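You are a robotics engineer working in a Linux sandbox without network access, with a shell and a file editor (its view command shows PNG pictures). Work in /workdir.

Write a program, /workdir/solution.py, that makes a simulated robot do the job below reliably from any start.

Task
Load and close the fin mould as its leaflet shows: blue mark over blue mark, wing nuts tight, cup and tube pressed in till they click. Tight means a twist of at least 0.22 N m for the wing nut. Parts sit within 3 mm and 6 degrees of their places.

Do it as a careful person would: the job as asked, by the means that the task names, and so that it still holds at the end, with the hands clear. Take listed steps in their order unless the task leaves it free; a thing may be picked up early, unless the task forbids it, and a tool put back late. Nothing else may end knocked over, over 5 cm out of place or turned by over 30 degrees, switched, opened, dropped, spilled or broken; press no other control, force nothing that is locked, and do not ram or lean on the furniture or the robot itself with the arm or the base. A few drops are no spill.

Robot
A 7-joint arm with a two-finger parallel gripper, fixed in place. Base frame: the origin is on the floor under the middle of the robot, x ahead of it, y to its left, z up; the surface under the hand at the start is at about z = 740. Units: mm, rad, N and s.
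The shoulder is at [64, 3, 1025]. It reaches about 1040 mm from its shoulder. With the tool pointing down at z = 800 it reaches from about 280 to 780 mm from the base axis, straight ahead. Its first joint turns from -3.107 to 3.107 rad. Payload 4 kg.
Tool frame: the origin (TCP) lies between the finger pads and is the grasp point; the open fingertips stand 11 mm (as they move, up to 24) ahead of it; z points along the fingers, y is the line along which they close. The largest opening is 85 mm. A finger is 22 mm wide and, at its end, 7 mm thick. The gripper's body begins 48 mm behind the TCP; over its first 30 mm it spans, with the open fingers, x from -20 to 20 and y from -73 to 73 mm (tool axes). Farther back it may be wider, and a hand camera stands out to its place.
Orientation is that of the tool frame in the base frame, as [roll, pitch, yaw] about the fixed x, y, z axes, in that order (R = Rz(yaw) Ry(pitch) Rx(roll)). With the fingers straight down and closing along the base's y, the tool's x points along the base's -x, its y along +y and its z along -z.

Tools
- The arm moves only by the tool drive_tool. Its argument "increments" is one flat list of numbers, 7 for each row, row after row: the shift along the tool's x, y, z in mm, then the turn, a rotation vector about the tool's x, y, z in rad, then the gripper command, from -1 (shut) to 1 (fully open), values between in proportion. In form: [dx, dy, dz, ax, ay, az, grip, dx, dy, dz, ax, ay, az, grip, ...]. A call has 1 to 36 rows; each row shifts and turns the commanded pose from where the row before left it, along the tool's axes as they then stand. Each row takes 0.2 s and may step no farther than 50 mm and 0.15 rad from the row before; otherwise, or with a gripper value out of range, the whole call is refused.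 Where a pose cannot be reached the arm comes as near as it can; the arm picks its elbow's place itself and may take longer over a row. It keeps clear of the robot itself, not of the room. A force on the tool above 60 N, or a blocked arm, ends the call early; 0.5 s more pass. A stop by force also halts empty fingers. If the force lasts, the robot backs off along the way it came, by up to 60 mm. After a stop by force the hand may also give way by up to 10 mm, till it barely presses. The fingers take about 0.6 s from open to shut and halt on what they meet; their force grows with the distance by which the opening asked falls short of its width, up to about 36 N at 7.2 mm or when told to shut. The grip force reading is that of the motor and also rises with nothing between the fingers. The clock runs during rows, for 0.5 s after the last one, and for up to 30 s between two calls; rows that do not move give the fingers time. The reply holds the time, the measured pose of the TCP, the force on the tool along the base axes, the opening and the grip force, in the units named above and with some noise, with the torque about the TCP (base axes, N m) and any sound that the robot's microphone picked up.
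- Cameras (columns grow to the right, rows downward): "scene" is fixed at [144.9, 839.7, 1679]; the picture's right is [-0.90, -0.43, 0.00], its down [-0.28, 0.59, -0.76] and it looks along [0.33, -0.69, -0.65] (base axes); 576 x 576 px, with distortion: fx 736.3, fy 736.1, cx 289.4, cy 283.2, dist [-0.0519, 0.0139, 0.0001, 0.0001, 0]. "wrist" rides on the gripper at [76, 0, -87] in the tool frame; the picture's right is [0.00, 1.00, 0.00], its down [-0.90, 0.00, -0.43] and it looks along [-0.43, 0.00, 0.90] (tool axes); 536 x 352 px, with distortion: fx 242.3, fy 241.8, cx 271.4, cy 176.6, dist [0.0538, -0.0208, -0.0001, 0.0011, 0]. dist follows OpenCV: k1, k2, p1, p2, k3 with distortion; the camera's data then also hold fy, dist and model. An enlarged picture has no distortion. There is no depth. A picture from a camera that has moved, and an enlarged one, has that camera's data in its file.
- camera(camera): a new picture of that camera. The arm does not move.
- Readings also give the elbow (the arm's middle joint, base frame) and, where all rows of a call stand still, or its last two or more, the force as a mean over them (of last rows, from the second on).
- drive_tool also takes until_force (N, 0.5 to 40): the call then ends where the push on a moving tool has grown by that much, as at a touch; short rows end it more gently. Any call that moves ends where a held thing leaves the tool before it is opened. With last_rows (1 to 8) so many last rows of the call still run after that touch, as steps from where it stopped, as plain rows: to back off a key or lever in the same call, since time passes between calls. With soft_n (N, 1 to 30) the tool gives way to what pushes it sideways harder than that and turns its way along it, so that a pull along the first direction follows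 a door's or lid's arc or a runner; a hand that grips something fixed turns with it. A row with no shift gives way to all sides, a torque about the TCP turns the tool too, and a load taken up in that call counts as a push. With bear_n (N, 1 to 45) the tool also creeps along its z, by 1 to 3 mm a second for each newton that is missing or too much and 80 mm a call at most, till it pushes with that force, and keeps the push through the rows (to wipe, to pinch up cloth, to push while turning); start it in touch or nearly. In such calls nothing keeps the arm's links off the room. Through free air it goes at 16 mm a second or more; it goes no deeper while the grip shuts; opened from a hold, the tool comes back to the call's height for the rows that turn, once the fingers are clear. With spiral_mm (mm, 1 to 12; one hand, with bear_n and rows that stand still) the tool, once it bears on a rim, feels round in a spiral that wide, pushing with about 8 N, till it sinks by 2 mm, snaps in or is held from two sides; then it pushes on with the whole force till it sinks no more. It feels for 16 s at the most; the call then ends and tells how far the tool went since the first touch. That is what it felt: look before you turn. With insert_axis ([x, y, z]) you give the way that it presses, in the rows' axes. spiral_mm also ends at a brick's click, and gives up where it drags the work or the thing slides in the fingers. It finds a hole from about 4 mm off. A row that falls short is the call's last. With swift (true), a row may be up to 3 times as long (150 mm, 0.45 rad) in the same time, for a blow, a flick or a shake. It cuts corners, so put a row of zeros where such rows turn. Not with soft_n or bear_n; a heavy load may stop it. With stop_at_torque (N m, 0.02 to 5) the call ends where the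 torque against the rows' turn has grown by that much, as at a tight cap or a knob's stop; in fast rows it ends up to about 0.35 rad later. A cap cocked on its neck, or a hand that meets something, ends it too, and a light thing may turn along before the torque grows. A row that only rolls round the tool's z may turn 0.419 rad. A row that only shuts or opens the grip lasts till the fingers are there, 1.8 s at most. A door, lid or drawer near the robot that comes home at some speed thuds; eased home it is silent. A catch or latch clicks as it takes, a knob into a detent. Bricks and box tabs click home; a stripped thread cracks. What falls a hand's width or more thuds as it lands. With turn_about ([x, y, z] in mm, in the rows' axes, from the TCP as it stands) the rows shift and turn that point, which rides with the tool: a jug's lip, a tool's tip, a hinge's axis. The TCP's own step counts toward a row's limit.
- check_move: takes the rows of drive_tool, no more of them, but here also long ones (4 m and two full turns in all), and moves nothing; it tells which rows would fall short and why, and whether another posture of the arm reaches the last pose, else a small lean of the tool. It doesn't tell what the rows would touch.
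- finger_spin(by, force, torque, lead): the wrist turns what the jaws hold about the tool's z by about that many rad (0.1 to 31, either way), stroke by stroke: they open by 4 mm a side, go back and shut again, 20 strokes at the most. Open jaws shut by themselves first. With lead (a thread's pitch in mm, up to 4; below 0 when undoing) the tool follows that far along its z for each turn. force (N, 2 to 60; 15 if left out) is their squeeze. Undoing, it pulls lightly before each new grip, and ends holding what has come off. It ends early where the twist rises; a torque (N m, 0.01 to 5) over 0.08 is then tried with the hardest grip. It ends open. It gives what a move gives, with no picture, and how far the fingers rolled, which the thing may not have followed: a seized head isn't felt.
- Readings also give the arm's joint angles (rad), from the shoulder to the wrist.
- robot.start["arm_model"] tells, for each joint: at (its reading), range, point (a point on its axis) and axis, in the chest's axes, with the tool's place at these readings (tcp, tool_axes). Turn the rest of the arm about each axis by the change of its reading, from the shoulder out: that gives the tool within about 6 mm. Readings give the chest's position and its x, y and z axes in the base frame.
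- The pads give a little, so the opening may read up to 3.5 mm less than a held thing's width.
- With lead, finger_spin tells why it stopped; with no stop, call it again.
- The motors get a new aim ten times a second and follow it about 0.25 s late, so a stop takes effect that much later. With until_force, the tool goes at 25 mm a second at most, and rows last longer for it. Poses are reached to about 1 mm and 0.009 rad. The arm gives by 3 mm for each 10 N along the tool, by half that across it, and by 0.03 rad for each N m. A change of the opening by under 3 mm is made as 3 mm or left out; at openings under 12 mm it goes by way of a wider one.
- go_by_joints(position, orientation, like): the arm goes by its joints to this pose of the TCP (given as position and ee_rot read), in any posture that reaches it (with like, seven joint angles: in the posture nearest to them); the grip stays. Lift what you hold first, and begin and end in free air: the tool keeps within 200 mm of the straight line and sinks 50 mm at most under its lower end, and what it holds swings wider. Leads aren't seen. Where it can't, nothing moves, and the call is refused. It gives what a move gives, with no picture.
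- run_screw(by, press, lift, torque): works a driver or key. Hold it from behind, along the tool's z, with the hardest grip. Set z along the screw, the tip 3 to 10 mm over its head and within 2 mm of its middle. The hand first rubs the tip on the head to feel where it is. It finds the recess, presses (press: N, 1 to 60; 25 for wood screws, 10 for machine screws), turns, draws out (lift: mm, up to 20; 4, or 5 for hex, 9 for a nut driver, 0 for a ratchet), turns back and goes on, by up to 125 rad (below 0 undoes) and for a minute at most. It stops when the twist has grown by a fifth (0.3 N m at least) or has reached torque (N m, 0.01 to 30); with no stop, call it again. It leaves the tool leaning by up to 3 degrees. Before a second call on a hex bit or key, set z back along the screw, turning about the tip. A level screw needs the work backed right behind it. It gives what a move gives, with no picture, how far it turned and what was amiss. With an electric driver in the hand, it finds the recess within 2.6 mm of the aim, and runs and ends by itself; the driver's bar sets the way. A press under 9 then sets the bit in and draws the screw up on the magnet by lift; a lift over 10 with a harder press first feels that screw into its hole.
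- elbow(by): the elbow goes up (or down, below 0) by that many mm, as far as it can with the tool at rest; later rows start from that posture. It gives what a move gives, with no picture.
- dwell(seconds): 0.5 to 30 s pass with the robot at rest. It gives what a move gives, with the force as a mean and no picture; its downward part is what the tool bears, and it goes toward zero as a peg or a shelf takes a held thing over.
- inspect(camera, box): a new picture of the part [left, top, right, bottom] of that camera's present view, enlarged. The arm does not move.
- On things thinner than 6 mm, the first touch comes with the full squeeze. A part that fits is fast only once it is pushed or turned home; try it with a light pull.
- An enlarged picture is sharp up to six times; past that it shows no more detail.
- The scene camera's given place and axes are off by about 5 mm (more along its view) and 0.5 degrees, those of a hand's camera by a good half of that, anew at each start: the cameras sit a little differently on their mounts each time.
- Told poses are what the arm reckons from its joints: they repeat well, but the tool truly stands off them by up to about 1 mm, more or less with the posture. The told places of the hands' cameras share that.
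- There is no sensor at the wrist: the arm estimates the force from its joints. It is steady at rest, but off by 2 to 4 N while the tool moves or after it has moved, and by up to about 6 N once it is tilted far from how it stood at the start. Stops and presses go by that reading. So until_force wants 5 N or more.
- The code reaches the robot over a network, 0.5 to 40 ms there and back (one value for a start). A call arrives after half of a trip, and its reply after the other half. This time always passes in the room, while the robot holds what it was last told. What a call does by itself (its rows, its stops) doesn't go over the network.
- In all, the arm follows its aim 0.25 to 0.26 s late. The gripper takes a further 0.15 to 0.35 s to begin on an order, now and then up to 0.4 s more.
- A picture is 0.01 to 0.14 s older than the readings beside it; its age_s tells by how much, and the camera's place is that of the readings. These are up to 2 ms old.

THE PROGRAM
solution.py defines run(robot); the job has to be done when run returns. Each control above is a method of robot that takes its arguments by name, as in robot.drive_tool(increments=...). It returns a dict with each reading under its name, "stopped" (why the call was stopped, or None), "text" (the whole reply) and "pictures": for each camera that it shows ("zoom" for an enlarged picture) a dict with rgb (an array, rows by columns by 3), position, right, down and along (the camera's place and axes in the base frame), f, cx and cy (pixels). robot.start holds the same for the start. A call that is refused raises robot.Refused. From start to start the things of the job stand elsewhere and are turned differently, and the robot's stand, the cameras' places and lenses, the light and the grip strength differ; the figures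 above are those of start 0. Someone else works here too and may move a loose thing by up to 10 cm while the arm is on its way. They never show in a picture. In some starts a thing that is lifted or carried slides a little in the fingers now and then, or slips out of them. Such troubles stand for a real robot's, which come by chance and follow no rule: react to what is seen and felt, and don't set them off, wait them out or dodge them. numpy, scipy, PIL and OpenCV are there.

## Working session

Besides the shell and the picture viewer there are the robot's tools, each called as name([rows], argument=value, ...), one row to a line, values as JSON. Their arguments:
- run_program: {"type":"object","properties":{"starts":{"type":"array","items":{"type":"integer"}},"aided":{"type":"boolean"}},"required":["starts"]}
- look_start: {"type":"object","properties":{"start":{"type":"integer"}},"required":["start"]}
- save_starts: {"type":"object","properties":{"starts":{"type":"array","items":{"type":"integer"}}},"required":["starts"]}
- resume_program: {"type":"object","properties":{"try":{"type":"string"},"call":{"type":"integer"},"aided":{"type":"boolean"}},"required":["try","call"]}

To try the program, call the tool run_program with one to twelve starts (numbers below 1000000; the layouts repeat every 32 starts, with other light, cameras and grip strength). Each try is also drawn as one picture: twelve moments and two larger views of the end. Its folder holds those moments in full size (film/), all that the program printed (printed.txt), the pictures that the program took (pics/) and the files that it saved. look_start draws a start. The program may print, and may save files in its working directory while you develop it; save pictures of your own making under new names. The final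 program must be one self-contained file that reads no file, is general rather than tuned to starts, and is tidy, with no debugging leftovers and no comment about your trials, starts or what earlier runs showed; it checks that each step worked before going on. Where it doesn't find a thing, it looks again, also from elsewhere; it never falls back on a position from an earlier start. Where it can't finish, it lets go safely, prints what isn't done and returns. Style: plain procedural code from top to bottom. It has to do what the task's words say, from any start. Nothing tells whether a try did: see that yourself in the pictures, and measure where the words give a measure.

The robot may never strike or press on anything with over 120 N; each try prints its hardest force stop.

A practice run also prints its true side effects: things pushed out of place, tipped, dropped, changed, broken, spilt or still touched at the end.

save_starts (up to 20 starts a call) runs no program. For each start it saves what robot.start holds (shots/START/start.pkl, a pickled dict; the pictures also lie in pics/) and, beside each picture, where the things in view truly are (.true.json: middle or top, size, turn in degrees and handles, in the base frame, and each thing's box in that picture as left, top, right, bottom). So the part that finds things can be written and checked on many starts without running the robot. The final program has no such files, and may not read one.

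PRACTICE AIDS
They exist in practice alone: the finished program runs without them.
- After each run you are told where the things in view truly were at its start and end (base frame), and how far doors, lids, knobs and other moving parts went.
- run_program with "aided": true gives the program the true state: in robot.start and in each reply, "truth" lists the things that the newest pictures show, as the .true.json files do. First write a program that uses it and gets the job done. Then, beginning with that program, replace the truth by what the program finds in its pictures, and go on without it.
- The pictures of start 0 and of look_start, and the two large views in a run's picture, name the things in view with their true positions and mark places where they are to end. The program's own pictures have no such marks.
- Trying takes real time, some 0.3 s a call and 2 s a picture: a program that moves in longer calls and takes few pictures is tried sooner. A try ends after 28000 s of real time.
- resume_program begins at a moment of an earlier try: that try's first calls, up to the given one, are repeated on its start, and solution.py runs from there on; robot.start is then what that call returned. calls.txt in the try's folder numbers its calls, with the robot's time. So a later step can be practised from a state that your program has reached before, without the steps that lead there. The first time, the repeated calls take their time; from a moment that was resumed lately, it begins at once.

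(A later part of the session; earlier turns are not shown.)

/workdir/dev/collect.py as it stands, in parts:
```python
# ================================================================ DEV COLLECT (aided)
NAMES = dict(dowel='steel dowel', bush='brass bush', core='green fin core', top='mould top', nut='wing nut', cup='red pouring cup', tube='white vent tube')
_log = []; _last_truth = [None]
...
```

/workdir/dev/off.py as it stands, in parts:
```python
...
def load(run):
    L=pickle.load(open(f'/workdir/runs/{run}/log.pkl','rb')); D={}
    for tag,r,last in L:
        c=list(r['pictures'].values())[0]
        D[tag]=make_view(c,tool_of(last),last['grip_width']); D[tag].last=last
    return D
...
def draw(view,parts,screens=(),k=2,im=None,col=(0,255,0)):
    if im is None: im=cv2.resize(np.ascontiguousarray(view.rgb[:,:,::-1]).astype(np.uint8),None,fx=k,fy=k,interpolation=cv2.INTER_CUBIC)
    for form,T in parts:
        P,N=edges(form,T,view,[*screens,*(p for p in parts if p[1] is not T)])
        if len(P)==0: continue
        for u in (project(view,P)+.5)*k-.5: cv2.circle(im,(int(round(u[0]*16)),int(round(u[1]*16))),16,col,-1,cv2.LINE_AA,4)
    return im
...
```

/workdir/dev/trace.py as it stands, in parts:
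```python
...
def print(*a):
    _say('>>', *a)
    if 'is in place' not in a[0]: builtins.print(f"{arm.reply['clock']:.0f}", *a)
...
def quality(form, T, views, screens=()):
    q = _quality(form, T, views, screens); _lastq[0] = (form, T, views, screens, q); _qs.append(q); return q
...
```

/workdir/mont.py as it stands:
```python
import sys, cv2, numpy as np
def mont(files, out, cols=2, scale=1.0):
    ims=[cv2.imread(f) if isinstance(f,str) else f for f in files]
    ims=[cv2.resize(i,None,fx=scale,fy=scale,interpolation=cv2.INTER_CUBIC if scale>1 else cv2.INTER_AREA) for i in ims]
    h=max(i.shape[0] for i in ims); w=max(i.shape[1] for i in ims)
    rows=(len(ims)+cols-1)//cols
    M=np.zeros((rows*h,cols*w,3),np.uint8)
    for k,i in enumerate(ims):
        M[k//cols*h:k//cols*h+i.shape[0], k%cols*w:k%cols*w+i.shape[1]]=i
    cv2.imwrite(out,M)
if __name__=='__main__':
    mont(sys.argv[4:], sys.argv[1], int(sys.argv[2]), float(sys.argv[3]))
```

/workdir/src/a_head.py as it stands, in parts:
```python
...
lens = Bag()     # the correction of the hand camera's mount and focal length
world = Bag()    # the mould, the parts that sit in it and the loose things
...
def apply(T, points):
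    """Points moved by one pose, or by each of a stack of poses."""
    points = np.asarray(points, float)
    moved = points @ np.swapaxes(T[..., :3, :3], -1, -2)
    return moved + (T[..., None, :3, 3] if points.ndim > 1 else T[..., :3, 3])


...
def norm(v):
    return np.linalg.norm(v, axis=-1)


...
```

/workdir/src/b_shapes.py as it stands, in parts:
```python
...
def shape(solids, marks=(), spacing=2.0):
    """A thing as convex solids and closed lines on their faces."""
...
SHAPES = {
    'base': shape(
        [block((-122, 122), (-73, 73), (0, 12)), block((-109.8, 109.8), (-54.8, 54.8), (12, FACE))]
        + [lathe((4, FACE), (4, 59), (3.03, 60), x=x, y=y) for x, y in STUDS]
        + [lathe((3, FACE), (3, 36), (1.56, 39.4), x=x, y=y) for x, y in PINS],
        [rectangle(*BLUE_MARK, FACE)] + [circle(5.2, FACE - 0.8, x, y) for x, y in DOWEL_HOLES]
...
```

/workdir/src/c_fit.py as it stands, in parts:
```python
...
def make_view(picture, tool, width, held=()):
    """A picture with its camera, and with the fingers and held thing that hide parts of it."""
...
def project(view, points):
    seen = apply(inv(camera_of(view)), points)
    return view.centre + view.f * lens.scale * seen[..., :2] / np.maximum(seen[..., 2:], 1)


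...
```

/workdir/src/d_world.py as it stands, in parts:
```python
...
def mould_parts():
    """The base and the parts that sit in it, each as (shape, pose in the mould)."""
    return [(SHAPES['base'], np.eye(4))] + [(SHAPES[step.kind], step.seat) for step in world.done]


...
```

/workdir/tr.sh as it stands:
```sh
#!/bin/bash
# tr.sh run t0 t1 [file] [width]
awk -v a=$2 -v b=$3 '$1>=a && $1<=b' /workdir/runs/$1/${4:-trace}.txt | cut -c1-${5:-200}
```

```bash
cd /workdir && ./tr.sh 015_start1 380 680 trace 220; echo; ./tr.sh 015_start18 700 970 trace 220
```

```text
 384.2   twist_felt() -> 0.69 [731.3,86.8,823.4 h52 t0.3] F[-1.7, -2.0, -1.7] Tz0.69 w16.8 q[-0.6  1.4  0.5]
 388.0   !! out of reach, approached as far as the arm can: row 1 [731.4,87.1,853.5 h50 t0.3] F[-2.6, 0.1, -2.0] Tz-0.02 w55.6 q[-0.3  1.4  0.6]
 388.0 tighten(nut,[731.2,86.9,799.7 h-126 t0.1]) -> True [731.4,87.1,853.5 h50 t0.3] F[-2.6, 0.1, -2.0] Tz-0.02 w55.6 q[-0.3  1.4  0.6]
 389.6   fit_mould(..) -> True [639.4,110.9,740.0 h161 t0.0] q0.72 n125 #46
 389.6 find_in_seat(nut) -> [731.0,87.5,793.2 h-98 t0.1] dz 1.2 q0.64 n157 #47
 389.6 >> The nut is in place.
 389.6 plan_move(nut[585.6,-83.3,740.0 h-89 t0.0],..,True,3.20) -> way(c1.48 w15 o29 pick[585.6,-83.3,769.1 h-89 t0.0] place[553.2,149.3,821.1 h131 t0.0]) 
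 394.2   recheck(nut[585.6,-83.3,740.0 h-89 t0.0],..,6) -> None q0.65 n152 #48
 397.1   lower(34.79,7,5) -> False [585.8,-82.9,768.7 h-89 t0.2] F[-1.6, -0.1, 0.2] Tz-0.13 w28.8 q[ 0.2  0.8 -1.2]
 402.2   measure_load nut [ 0.26 -0.23 28.79] z [-0.  0. -1.] truth-belief [ 2.25  0.11 -0.25]  q0.64 n108 #49
 402.2 take(nut[585.6,-83.3,740.0 h-89 t0.0],way(c1.48 w15 o29 pick[585.6,-83.3,769.1 h-89 t0.0] place[553.2,149.3,821.1 h131 t0.0]),..) -> None [585.9,-82.6,768.8 h-89 t0.2] F[-0.2, -1.6, -1.9] Tz-0.07 w15.1 q[ 0.2  0.8
 410.1 measure_load nut [ 0.57  0.17 28.81] z [-0.  0. -1.] truth-belief [ 1.41 -0.16 -0.07]  q0.44 n106 #50
 410.1 fit_mould(..) -> False [639.4,110.9,740.0 h161 t0.0] q0.34 n62 #51
 410.1 >> At the nut: the mould is not where it was
 418.0   measure_load nut [ 0.54  0.06 28.81] z [-0.  0. -1.] truth-belief [ 1.61 -0.03  0.03]  q0.65 n107 #52
 420.5   lower(12,6) -> False [585.6,-82.8,768.5 h-89 t0.3] F[-2.7, -0.4, 2.3] Tz-0.01 w15.1 q[ 0.2  0.8 -1.2]
 423.3 put_down([585.7,-82.8,740.0 h-89 t0.0]) -> None 
 452.0   fit_mould(..) -> True [639.8,111.0,740.0 h161 t0.0] q0.00 n0 #53
 452.0 survey() -> None cup[654.3,-284.8,754.8 h179 t89.9] tube[708.2,-176.3,750.0 h-13 t0.0] nut[585.4,-83.7,740.0 h-88 t0.0] block[717.3,-158.4,740.0 h-117 t0.0] leaflet [810.1,-97.7,740.0 h-7 t0.0]
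 452.0 plan_move(nut[585.4,-83.7,740.0 h-88 t0.0],..,True,3.20) -> way(c1.48 w15 o29 pick[585.4,-83.7,769.1 h92 t0.0] place[553.7,149.6,821.1 h131 t0.0]) 
 460.9   recheck(nut[585.4,-83.7,740.0 h-88 t0.0],..,6) -> None q0.65 n154 #54
 464.9   lower(35.09,7,5) -> False [584.9,-83.6,768.4 h90 t0.4] F[-2.1, -0.7, -3.3] Tz-0.06 w28.3 q[-0.1  0.8  1.7]
 467.9   measure_load nut [-0.26  0.02 28.78] z [-0.  0. -1.] truth-belief [-0.79  0.43 -0.23]  q0.68 n109 #55
 467.9 take(nut[585.4,-83.7,740.0 h-88 t0.0],way(c1.48 w15 o29 pick[585.4,-83.7,769.1 h92 t0.0] place[553.7,149.6,821.1 h131 t0.0]),..) -> None [585.5,-83.9,768.8 h90 t0.1] F[-1.8, 0.7, -2.4] Tz-0.11 w15.1 q[-0.   0.8  1
 472.3 measure_load nut [-0.34  0.1  28.77] z [-0.  0. -1.] truth-belief [-0.3   0.11 -0.42]  q0.53 n107 #56
 472.3 fit_mould(..) -> False [639.8,111.0,740.0 h161 t0.0] q0.33 n68 #57
 472.3 >> At the nut: the mould is not where it was
 476.4   measure_load nut [-0.23 -0.17 28.78] z [-0.  0. -1.] truth-belief [-0.11  0.24  0.07]  q0.63 n110 #58
 478.9   lower(12,6) -> False [585.8,-83.7,768.8 h91 t0.1] F[-2.8, -0.4, 1.2] Tz-0.09 w15.1 q[-0.1  0.8  1.7]
 482.1 put_down([585.6,-84.0,740.0 h-90 t0.0]) -> None 
 504.2   fit_mould(..) -> True [639.3,110.9,740.0 h161 t0.0] q0.00 n0 #59
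 504.2 survey() -> None cup[654.2,-284.7,755.2 h178 t90.0] tube[708.4,-176.2,750.0 h-14 t0.0] nut[585.6,-83.6,740.0 h-88 t0.0] block[717.2,-158.4,740.0 h-117 t0.0] leaflet [808.6,-109.8,740.0 h-8 t0.0]
 504.2 plan_move(nut[585.6,-83.6,740.0 h-88 t0.0],..,True,3.20) -> way(c1.48 w15 o29 pick[585.6,-83.6,769.1 h92 t0.0] place[553.3,149.6,821.1 h131 t0.0]) 
 513.7   recheck(nut[585.6,-83.6,740.0 h-88 t0.0],..,6) -> None q0.64 n154 #60
 516.6   lower(34.99,7,5) -> False [585.1,-84.3,768.5 h90 t0.2] F[-1.7, -1.3, -1.7] Tz-0.05 w29.2 q[-0.1  0.8  1.7]
 521.6   measure_load nut [ 0.08 -0.   28.58] z [ 0.01 -0.   -1.  ] truth-belief [-1.03 -0.15 -0.23]  q0.68 n109 #61
 521.6 take(nut[585.6,-83.6,740.0 h-88 t0.0],way(c1.48 w15 o29 pick[585.6,-83.6,769.1 h92 t0.0] place[553.3,149.6,821.1 h131 t0.0]),..) -> None [585.2,-84.2,768.6 h90 t0.3] F[-2.2, -0.5, -1.1] Tz-0.05 w15.1 q[-0.1  0.8  
 526.0 measure_load nut [-0.15  0.59 28.55] z [ 0.01 -0.   -1.  ] truth-belief [-0.87 -0.61  0.1 ]  q0.55 n112 #62
 526.0 fit_mould(..) -> False [639.3,110.9,740.0 h161 t0.0] q0.34 n62 #63
 526.0 >> At the nut: the mould is not where it was
 530.3   measure_load nut [-0.62  0.26 32.25] z [-0.02 -0.   -1.  ] truth-belief [-0.52  0.23 -1.11] SLID by [-0.41  0.65  2.8 ] tilt 0 vs 0 q0.58 n108 #64
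 532.9   lower(12,6) -> False [586.5,-83.1,771.6 h90 t0.7] F[-2.1, 0.4, 1.9] Tz-0.03 w15.1 q[-0.   0.8  1.7]
 535.6 put_down([585.6,-83.7,740.0 h-90 t0.0]) -> None 
 556.7   fit_mould(..) -> True [639.4,111.1,740.0 h161 t0.0] q0.00 n0 #65
 556.7 survey() -> None cup[654.4,-284.8,754.7 h176 t89.8] tube[708.3,-176.1,750.0 h-14 t0.0] nut[586.6,-83.0,740.0 h-89 t0.0] block[717.4,-158.4,740.0 h-117 t0.0] leaflet [810.1,-97.7,740.0 h-7 t0.0]
 556.7 plan_move(nut[586.6,-83.0,740.0 h-89 t0.0],..,True,3.20) -> way(c1.46 w15 o29 pick[586.6,-83.0,769.1 h91 t0.0] place[553.4,149.9,821.1 h131 t0.0]) 
 565.5   recheck(nut[586.6,-83.0,740.0 h-89 t0.0],..,6) -> None q0.65 n151 #66
 571.2   lower(34.29,7,5) -> False [585.7,-83.2,769.4 h90 t0.2] F[-1.6, 1.0, -0.3] Tz0.09 w29.2 q[0.  0.8 1.7]
 576.1   measure_load nut [-0.05  0.08 28.88] z [ 0. -0. -1.] truth-belief [-0.35  0.13 -0.23]  q0.67 n108 #67
 576.1 take(nut[586.6,-83.0,740.0 h-89 t0.0],way(c1.46 w15 o29 pick[586.6,-83.0,769.1 h91 t0.0] place[553.4,149.9,821.1 h131 t0.0]),..) -> None [586.9,-83.6,768.9 h90 t0.2] F[-1.2, 0.4, -2.1] Tz0.01 w15.1 q[0.  0.8 1.7]
 580.6 measure_load nut [-0.01  0.3  31.33] z [-0.02 -0.   -1.  ] truth-belief [-0.44 -0.61 -0.18] SLID by [-0.25 -0.51  2.5 ] tilt 0 vs 0 q0.59 n109 #68
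 580.6 fit_mould(..) -> False [639.4,111.1,740.0 h161 t0.0] q0.34 n59 #69
 580.6 >> At the nut: the mould is not where it was
 584.8   measure_load nut [-0.02  0.04 31.32] z [-0.02 -0.   -1.  ] truth-belief [-0.49 -0.14 -0.16]  q0.68 n110 #70
 587.1   lower(12,6) -> False [586.0,-82.9,771.6 h90 t1.0] F[-2.4, 0.7, 2.2] Tz-0.07 w15.1 q[0.  0.8 1.7]
 589.5 put_down([586.3,-83.4,740.0 h-90 t0.0]) -> None 
 611.5   fit_mould(..) -> True [639.3,111.0,740.0 h161 t0.0] q0.00 n0 #71
 611.5 survey() -> None cup[654.2,-284.5,755.6 h4 t89.8] tube[708.5,-176.2,750.0 h-16 t0.0] nut[585.9,-82.8,740.0 h-90 t0.0] block[717.4,-158.3,740.0 h-117 t0.0] leaflet [810.1,-97.7,740.0 h-7 t0.0]
 611.5 plan_move(nut[585.9,-82.8,740.0 h-90 t0.0],..,True,3.20) -> way(c1.47 w15 o29 pick[585.9,-82.8,769.1 h90 t0.0] place[553.3,149.8,821.1 h131 t0.0]) 
 620.9   recheck(nut[585.9,-82.8,740.0 h-90 t0.0],..,6) -> None q0.63 n154 #72
 624.0   lower(35.39,7,5) -> False [585.8,-82.8,769.2 h89 t0.2] F[-0.5, -0.7, -2.1] Tz-0.11 w28.3 q[-0.1  0.8  1.7]
 629.0   measure_load nut [-0.13 -0.2  29.48] z [-0.    0.01 -1.  ] truth-belief [-0.72 -0.34 -0.23]  q0.65 n110 #73
 629.0 take(nut[585.9,-82.8,740.0 h-90 t0.0],way(c1.47 w15 o29 pick[585.9,-82.8,769.1 h90 t0.0] place[553.3,149.8,821.1 h131 t0.0]),..) -> None [585.3,-83.1,769.5 h89 t0.5] F[-1.5, 1.5, -2.7] Tz-0.1 w15.1 q[-0.1  0.8  1.
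 631.5 !! stopped in row 10: the held thing left the tool; the commanded pose is now the measured one [570.3,26.6,812.1 h109 t0.3] F[-2.8, 0.2, -1.5] Tz-0.14 w0.0 q[-0.1  0.8  1.7]
 631.5 >> At the nut: the nut slipped out of the fingers
 652.3   fit_mould(..) -> True [639.6,110.8,740.0 h161 t0.0] q0.00 n0 #74
 652.3 survey() -> None cup[654.4,-284.8,755.0 h-159 t89.3] tube[708.4,-176.4,750.0 h-13 t0.0] nut[578.0,6.9,740.0 h-74 t0.0] block[717.3,-158.5,740.0 h-117 t0.0] leaflet [810.1,-97.7,740.0 h-7 t0.0]
 652.3 plan_move(nut[578.0,6.9,740.0 h-74 t0.0],..,True,3.20) -> way(c1.49 w15 o29 pick[578.0,6.9,769.1 h106 t0.0] place[553.6,149.6,821.1 h131 t0.0]) 
 660.5   recheck(nut[578.0,6.9,740.0 h-74 t0.0],..,6) -> None q0.63 n152 #75
 665.4   lower(35.09,7,5) -> False [578.3,7.2,769.1 h106 t0.2] F[-2.9, -0.7, -3.1] Tz0.0 w29.2 q[-0.1  0.7  1.7]
 670.2   measure_load nut [-0.02  0.16 29.09] z [ 0. -0. -1.] truth-belief [-0.72  0.01 -0.24]  q0.56 n105 #76
 670.2 take(nut[578.0,6.9,740.0 h-74 t0.0],way(c1.49 w15 o29 pick[578.0,6.9,769.1 h106 t0.0] place[553.6,149.6,821.1 h131 t0.0]),..) -> None [577.7,6.6,769.1 h106 t0.2] F[-3.1, -3.3, -2.5] Tz-0.05 w15.1 q[-0.1  0.7  1.7]
 671.6 !! stopped in row 4: the held thing left the tool; the commanded pose is now the measured one [576.6,12.9,801.5 h107 t0.2] F[-1.6, -0.3, -2.3] Tz-0.02 w0.0 q[-0.1  0.8  1.8]
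 671.6 >> At the nut: the nut slipped out of the fingers
 673.3 >> Not done: nut, cup, tube

 705.3   recheck(tube[705.7,-247.1,750.0 h-73 t0.0],..,6) -> None q0.78 n69 #72
 708.6   lower(40.07,7,5) -> False [705.0,-244.6,802.1 h-72 t7.6] F[-0.5, -1.1, -1.2] Tz0.06 w26.9 q[-0.   1.1 -1. ] CLICK
 713.5   measure_load tube [-5.41 -0.16 52.14] z [ 0.13 -0.   -0.99] truth-belief [1.13 0.68 0.15]  q0.45 n36 #73
 713.5 take(tube[705.7,-247.1,750.0 h2 t0.0],way(c0.17 w13 o27 pick[705.2,-245.5,802.5 h-73 t7.5] place[729.2,1.5,836.5 h-31 t7.5]),..) -> None [704.6,-245.3,802.4 h-73 t7.6] F[-1.7, -0.9, -1.1] Tz-0.02 w12.7 q[-0.   1.1
 717.7 measure_load tube [-5.25 -0.46 52.16] z [ 0.13 -0.   -0.99] truth-belief [0.13 0.05 0.42]  q0.36 n36 #74
 717.7 fit_mould(..) -> True [680.2,16.1,740.0 h-31 t0.0] q0.67 n103 #75
 722.5   lower(11.70,6) -> True [728.9,0.6,843.8 h-32 t7.4] F[-0.6, 0.1, 1.3] Tz0.1 w12.7 q[-0.2  1.1 -0.7]
 723.8   lower(8.10,11) -> True [729.3,0.5,843.7 h-32 t7.4] F[-0.3, 0.3, 1.2] Tz0.04 w12.7 q[-0.2  1.1 -0.7]
 723.8 sink(tube,False) -> False left 7.3
 725.1 measure_load tube [-5.2  -0.55 52.16] z [ 0.13 -0.   -0.99] truth-belief [ 0.39  0.64 -0.33]  q0.38 n38 #76
 725.1 fit_mould(..) -> True [680.0,16.1,740.0 h-31 t0.0] q0.66 n97 #77
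 729.3   lower(11.72,6) -> True [729.1,1.2,843.5 h-32 t7.8] F[-0.1, -0.9, 1.6] Tz0.04 w12.7 q[-0.2  1.1 -0.7]
 730.8   lower(7.82,11) -> True [729.1,1.1,843.2 h-32 t7.8] F[-0.5, -0.8, 1.0] Tz0.0 w12.7 q[-0.2  1.1 -0.7]
 748.3   !! the tool went since the first touch: [-0.7, -1.8, -1.2] [728.1,-0.9,836.4 h-32 t8.2] F[3.4, 8.4, 9.4] Tz0.0 w12.5 q[-0.2  1.  -0.7]
 748.3 sink(tube,True) -> True left 0.1
 753.1   fit_mould(..) -> False [680.0,16.1,740.0 h-31 t0.0] q0.14 n129 #78
 753.1 >> At the tube: the mould is not where it was
 778.0   fit_mould(..) -> False [680.0,16.1,740.0 h-31 t0.0] q0.00 n0 #79
 778.0 survey() -> None block[705.0,-227.0,740.0 h-90 t0.0] tube[721.2,-5.2,792.0 h-30 t0.0] leaflet [875.9,-13.1,740.0 h-1 t0.0]
 801.6   fit_mould(..) -> True [669.3,12.5,740.0 h-33 t0.0] q0.64 n161 #80
 801.6 find_in_seat(tube) -> None q0.18 n25 #81
 801.6 plan_move(tube[721.2,-5.2,792.0 h-30 t0.0],..,False,3.20) -> way(c0.22 w13 o27 pick[721.2,-5.2,844.6 h0 t0.0] place[720.0,-4.7,836.6 h-3 t0.0]) 
 809.3   recheck(tube[721.2,-5.2,792.0 h0 t0.0],..,6) -> None q0.72 n71 #82
 812.6   lower(40.16,7,5) -> False [727.0,-6.2,843.7 h-1 t0.2] F[0.5, 0.3, 0.7] Tz-0.04 w26.9 q[0.2 1.3 0.1]
 817.7   measure_load tube [-0.14  0.21 51.59] z [-0.   -0.01 -1.  ] truth-belief [-3.75  0.13  5.01]  q0.40 n38 #83
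 817.7 take(tube[721.2,-5.2,792.0 h-30 t0.0],way(c0.22 w13 o27 pick[721.2,-5.2,844.6 h0 t0.0] place[720.0,-4.7,836.6 h-3 t0.0]),..) -> None [727.0,-5.2,843.6 h-1 t0.5] F[-0.5, 2.0, 1.7] Tz-0.02 w12.5 q[0.2 1.3 0.1]
 819.5 measure_load tube [-8.1  -0.04 51.13] z [ 0.08 -0.01 -1.  ] truth-belief [-3.88  0.31  5.96] SLID by [-6.07 -0.1   0.56] tilt 3 vs 1 q0.49 n37 #84
 819.5 fit_mould(..) -> True [668.1,15.9,740.0 h-36 t0.0] q0.70 n98 #85
 822.0 measure_load tube [-3.65 -0.3  52.32] z [-0.04 -0.01 -1.  ] truth-belief [-4.48  0.6   5.11] SLID by [ 0.79 -0.02  0.29] tilt 8 vs 0 q0.58 n42 #86
 822.0 fit_mould(..) -> True [668.3,15.7,740.0 h-36 t0.0] q0.69 n86 #87
 823.4 measure_load tube [-3.62 -0.34 52.32] z [-0.04 -0.01 -1.  ] truth-belief [-4.83  0.84  5.73]  q0.51 n43 #88
 823.4 fit_mould(..) -> True [668.3,16.4,740.0 h-36 t0.0] q0.68 n103 #89
 828.5   lower(13.70,6) -> True [724.1,-5.1,848.8 h-3 t2.3] F[-0.5, -0.3, 0.5] Tz-0.1 w12.5 q[0.2 1.4 0.1]
 830.0   lower(13.36,11) -> True [723.6,-5.0,848.5 h-3 t2.9] F[-0.7, 0.0, 0.4] Tz-0.07 w12.5 q[0.2 1.4 0.1]
 830.0 sink(tube,False) -> False left 12.4
 831.1 measure_load tube [-3.66 -0.27 52.32] z [-0.04 -0.01 -1.  ] truth-belief [-5.89  0.5   5.1 ]  q0.43 n37 #90
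 831.1 fit_mould(..) -> True [668.3,16.0,740.0 h-36 t0.0] q0.66 n103 #91
 836.1   lower(13.38,6) -> True [722.9,-5.9,848.8 h-3 t2.6] F[0.2, 0.6, 0.4] Tz0.04 w12.5 q[0.2 1.4 0.1]
 837.5   lower(13.40,11) -> True [723.4,-6.1,848.7 h-3 t2.6] F[-0.1, 0.1, 0.8] Tz-0.11 w12.5 q[0.2 1.4 0.1]
 854.6   !! the tool went since the first touch: [-1.8, 2.5, -3.9] [721.8,-4.0,844.8 h-5 t3.1] F[-2.9, -2.9, 7.6] Tz0.04 w12.5 q[0.2 1.4 0. ]
 854.6 sink(tube,True) -> False left 8.8
 855.7 measure_load tube [-4.83 -0.31 49.45] z [-0.04 -0.01 -1.  ] truth-belief [-3.19  0.89  4.18] SLID by [ 0.11  0.29 -3.8 ] tilt 2 vs 1 q0.57 n37 #92
 855.7 fit_mould(..) -> True [668.3,16.2,740.0 h-36 t0.0] q0.64 n100 #93
 857.8 measure_load tube [-4.92 -0.24 49.44] z [-0.04 -0.01 -1.  ] truth-belief [-3.07  0.44  3.48]  q0.51 n37 #94
 857.8 fit_mould(..) -> True [668.1,16.0,740.0 h-36 t0.0] q0.64 n98 #95
 862.9   lower(12.65,6) -> True [724.8,-5.4,844.9 h-5 t2.8] F[-0.2, -1.6, 0.4] Tz-0.04 w12.5 q[0.2 1.4 0. ]
 864.4   lower(12.45,11) -> True [725.3,-5.6,844.5 h-5 t2.7] F[0.1, -1.3, 0.1] Tz-0.01 w12.5 q[0.2 1.4 0. ]
 870.9   !! the tool went since the first touch: [2.6, -2.0, -7.1] | stopped in row 2: it sank and bears again, or is held from two sides; the commanded pose is now the measured one [728.2,-7.8,837.3 h-5 t2.8] F[-0.4, -0
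 870.9 sink(tube,True) -> False left 4.1
 872.2 >> At the tube: the tube does not go in
 873.1   measure_load tube [-4.98 -0.47 49.44] z [-0.04 -0.01 -1.  ] truth-belief [-2.98  0.33  3.25]  q0.65 n40 #96
 876.7   lower(12,6) -> True [734.0,-8.1,844.3 h-1 t2.5] F[-0.2, -0.6, 1.8] Tz-0.01 w12.5 q[0.2 1.4 0.1]
 879.3 put_down([726.7,-6.3,792.0 h-1 t0.0]) -> None 
 903.3   fit_mould(..) -> True [667.6,16.1,740.0 h-36 t0.0] q0.00 n0 #97
 903.3 survey() -> None block[705.0,-226.7,740.0 h-90 t0.0] tube[723.5,-5.7,792.0 h-30 t0.0] leaflet [875.9,-13.1,740.0 h-1 t0.0]
 928.4   fit_mould(..) -> True [667.3,16.0,740.0 h-36 t0.0] q0.65 n163 #98
 928.4 find_in_seat(tube) -> None q0.03 n40 #99
 928.4 plan_move(tube[723.5,-5.7,792.0 h-30 t0.0],..,False,3.20) -> way(c0.22 w13 o27 pick[723.5,-5.7,844.6 h15 t0.0] place[716.9,-4.4,836.6 h-6 t0.0]) 
 936.1   recheck(tube[723.5,-5.7,792.0 h15 t0.0],..,6) -> None q0.81 n72 #100
 939.2   lower(39.86,7,5) -> False [723.3,-5.3,844.6 h16 t0.1] F[-0.1, -0.8, 0.7] Tz-0.03 w27.1 q[0.2 1.3 0.4]
 940.5   measure_load tube [ 0.24 -0.61 53.6 ] z [ 0.  0. -1.] truth-belief [-0.46  0.75  0.  ]  q0.57 n41 #101
 940.5 take(tube[723.5,-5.7,792.0 h-30 t0.0],way(c0.22 w13 o27 pick[723.5,-5.7,844.6 h15 t0.0] place[716.9,-4.4,836.6 h-6 t0.0]),..) -> None [722.9,-5.8,845.6 h15 t0.3] F[0.0, -1.6, 1.6] Tz-0.09 w12.7 q[0.2 1.3 0.4]
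 942.7 measure_load tube [ 0.05 -0.93 53.58] z [ 0.  0. -1.] truth-belief [ 0.13  1.22 -0.18]  q0.62 n45 #102
 942.7 fit_mould(..) -> True [668.2,16.2,740.0 h-36 t0.0] q0.66 n99 #103
 948.0   lower(12.43,6) -> True [716.9,-5.0,844.1 h-6 t0.6] F[0.4, -1.3, 0.5] Tz0.03 w12.7 q[0.3 1.3 0. ]
 949.1   lower(7.22,11) -> False [717.2,-5.2,838.6 h-6 t0.7] F[0.2, -1.7, 3.3] Tz0.11 w12.7 q[0.3 1.2 0. ]
 949.1 sink(tube,False) -> True left 1.0
 954.5   fit_mould(..) -> True [667.2,16.3,740.0 h-36 t0.0] q0.66 n178 #104
 954.5 find_in_seat(tube) -> [716.7,-4.1,785.3 h-35 t0.8] dz 1.3 q0.76 n69 #105
 963.0     !! heard: snap [718.5,-4.1,857.3 h75 t0.6] F[-4.2, -0.6, 17.7] Tz-0.04 w0.0 q[0.  1.3 1.3] CLICK
 963.0   lower(22.42,38,2) -> False [718.5,-4.1,857.3 h75 t0.6] F[-4.2, -0.6, 17.7] Tz-0.04 w0.0 q[0.  1.3 1.3] CLICK
 964.3 press(tube,[716.7,-4.1,785.3 h-35 t0.8],38) -> None [716.0,-4.0,870.2 h75 t0.8] F[0.3, -2.1, -0.1] Tz-0.1 w0.0 q[0.  1.4 1.3] CLICK
 965.5   fit_mould(..) -> True [667.4,16.1,740.0 h-36 t0.0] q0.64 n179 #106
 965.5 find_in_seat(tube) -> [717.0,-4.4,784.3 h-35 t0.4] dz 0.3 q0.80 n69 #107
 965.5 >> The tube is in place.
 966.6 >> The mould is loaded and closed.
```

```bash
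cd /workdir && cat > dev/data.py <<'EOF'
exec(open('/workdir/dev/off.py').read())
NAMES = dict(dowel='steel dowel', bush='brass bush', core='green fin core', top='mould top', nut='wing nut', cup='red pouring cup', tube='white vent tube')
def records(run):
    L=pickle.load(open(f'/workdir/runs/{run}/log.pkl','rb'))
    return [Bag(run=run,i=i,**d) for i,d in enumerate(L)]
def view_of(r, with_load=False):
    lens.mount,lens.scale=r.lens
    pic=dict(r.pic); pic['rgb']=cv2.imdecode(r.png,cv2.IMREAD_COLOR)
    held=[(SHAPES[r.held[0]], r.tool@r.held[1])] if r.held and with_load else []
    return make_view(pic,r.tool,r.width,held)
def true_centre(r,kind,near):
    c=[t for t in r.truth if t['name']==NAMES.get(kind,kind)]
    if not c: return None
    return min(c,key=lambda t:norm(np.array(t['centre'])-near))
RUNS=[f'015_start{s}' for s in (0,1,2,6,9,18)]
def save(im,name): cv2.imwrite(f'/workdir/v/{name}.png',im); return f'/workdir/v/{name}.png'
def label(im,text): cv2.putText(im,text,(4,16),0,.55,(255,255,0),1,cv2.LINE_AA); return im
def grid(ims,cols,name,k=1):
    h=max(i.shape[0] for i in ims); w=max(i.shape[1] for i in ims)
    ims=[cv2.copyMakeBorder(i,0,h-i.shape[0],0,w-i.shape[1],0) for i in ims]
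    ims+= [np.zeros_like(ims[0])]*(-len(ims)%cols)
    g=np.vstack([np.hstack(ims[i:i+cols]) for i in range(0,len(ims),cols)])
    return save(cv2.resize(g,None,fx=k,fy=k,interpolation=cv2.INTER_AREA),name)
EOF
cat > dev/t20.py <<'EOF'
exec(open('/workdir/dev/data.py').read())
kind=sys.argv[1]; ims=[]
for run in RUNS:
    R=[r for r in records(run) if r.tag.endswith('measure_load') and r.held[0]==kind][:2]
    for r in R:
        v=view_of(r); T=r.tool@r.held[1]
        im=draw(v,[(SHAPES[kind],T)],k=1)
        c=project(v,apply(T,SHAPES[kind].middle)).astype(int)
        im=im[:,max(0,c[0]-130):c[0]+130].copy()
        ims.append(label(im,f'{run[4:]} {r.clock:.0f} q{quality(SHAPES[kind],T,[v]):.2f}'))
print(grid(ims,6,'inhand'))
EOF
python3 dev/t20.py dowel
```

```text
/workdir/v/inhand.png
```

View /workdir/v/inhand.png

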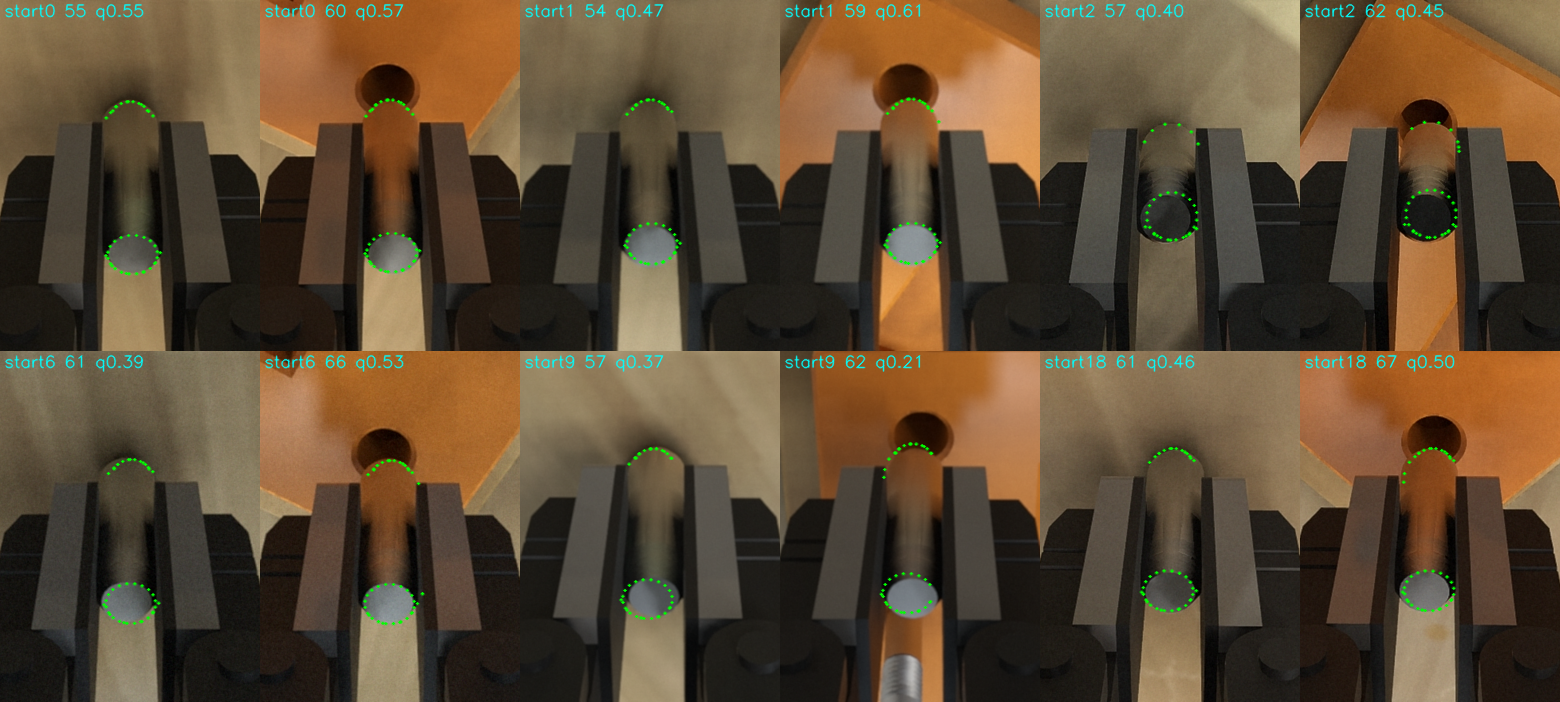

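```bash
cd /workdir && cat > dev/t21.py <<'EOF'
exec(open('/workdir/dev/data.py').read())
ims=[]
for run,ts in (('015_start18',(713.5,717.7,725.1,942.7)),('015_start0',(752,758.2)),('015_start9',(770.8,)),('015_start1',(402.2,410.1,526,530.3,580.6))):
    R=[r for r in records(run) if r.tag.endswith('measure_load')]
    for t in ts:
        r=min(R,key=lambda r:abs(r.clock-t)); kind=r.held[0]
        v=view_of(r); T=r.tool@r.held[1]
        im=draw(v,[(SHAPES[kind],T)],k=1)
        world.mould=r.mould; world.done=[Bag(kind=k,seat=s) for k,s in r.done]
        im=draw(v,[(f,r.mould@s) for f,s in mould_parts()],[(SHAPES[kind],T)],k=1,im=im,col=(255,0,255))
        c=project(v,apply(T,SHAPES[kind].middle)).astype(int)
        im=im[:,max(0,c[0]-130):c[0]+130].copy()
        ims.append(label(im,f'{run[4:]} {r.clock:.0f} q{quality(SHAPES[kind],T,[v]):.2f}'))
print(grid(ims,6,'inhand'))
EOF
python3 dev/t21.py
```

```text
/workdir/v/inhand.png
```

View /workdir/v/inhand.png

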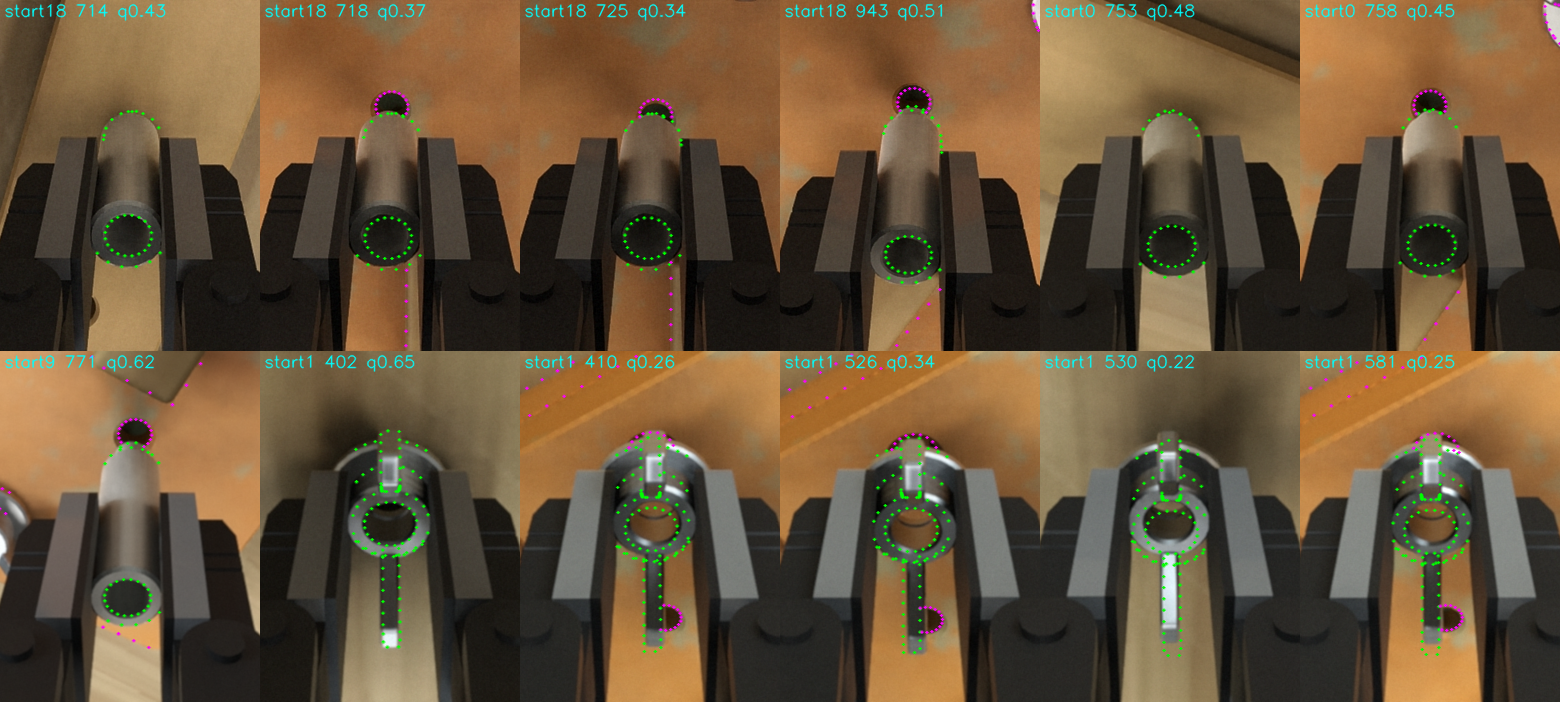

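```bash
cd /workdir && cat > dev/t22.py <<'EOF'
exec(open('/workdir/dev/data.py').read())
ims=[]
for run,t0,t1,tag in (('015_start18',750,818,''),('015_start1',409,411,'check_mould'),('015_start9',440,447,'check_mould')):
    for r in records(run):
        if t0<=r.clock<=t1 and tag in r.tag:
            v=view_of(r,True)
            world.mould=r.mould; world.done=[Bag(kind=k,seat=s) for k,s in r.done]
            im=draw(v,[(f,r.mould@s) for f,s in mould_parts()],k=1,col=(255,0,255))
            print(run,r.clock,r.tag,[(t['name'],t['centre'],t['yaw'],t['tilt']) for t in r.truth if t['name'] in ('fin mould','white vent tube')], sh(r.mould))
            ims.append(label(im,f'{run[4:]} {r.clock:.0f} {r.tag}'))
print(grid(ims,3,'m'))
EOF
python3 dev/t22.py
```

```text
015_start18 753.1 find_in_seat [('fin mould', [670.0, 11.0, 770.0], -33.0, 0), ('white vent tube', [723.0, -7.0, 812.0], -68.0, 1)] [680,16,740 h-31 z131 t0]
015_start18 753.1 find_in_seat [('fin mould', [670.0, 11.0, 770.0], -33.0, 0), ('white vent tube', [723.0, -7.0, 812.0], -68.0, 1)] [680,16,740 h-31 z131 t0]
015_start18 801.6 find_in_seat [('fin mould', [670.0, 11.0, 770.0], -33.0, 0), ('white vent tube', [723.0, -7.0, 812.0], -68.0, 1)] [670,13,740 h-33 z-50 t0]
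015_start18 801.6 find_in_seat [('fin mould', [670.0, 11.0, 770.0], -33.0, 0), ('white vent tube', [723.0, -7.0, 812.0], -68.0, 1)] [670,13,740 h-33 z-50 t0]
015_start18 809.3 fetch/take [('fin mould', [670.0, 11.0, 770.0], -33.0, 0), ('white vent tube', [723.0, -7.0, 812.0], -68.0, 1)] [669,13,740 h-33 z-50 t0]
015_start18 817.7 fetch/take/measure_load [('fin mould', [671.0, 14.0, 770.0], -34.0, 0), ('white vent tube', [723.0, -5.0, 812.0], -70.0, 0)] [669,13,740 h-33 z-50 t0]
015_start1 410.1 insert/aim/check_mould [('fin mould', [640.0, 109.0, 770.0], 161.0, 0), ('white vent tube', [708.0, -177.0, 775.0], -117.0, 0)] [639,111,740 h161 z-61 t0]
/workdir/v/m.png
```

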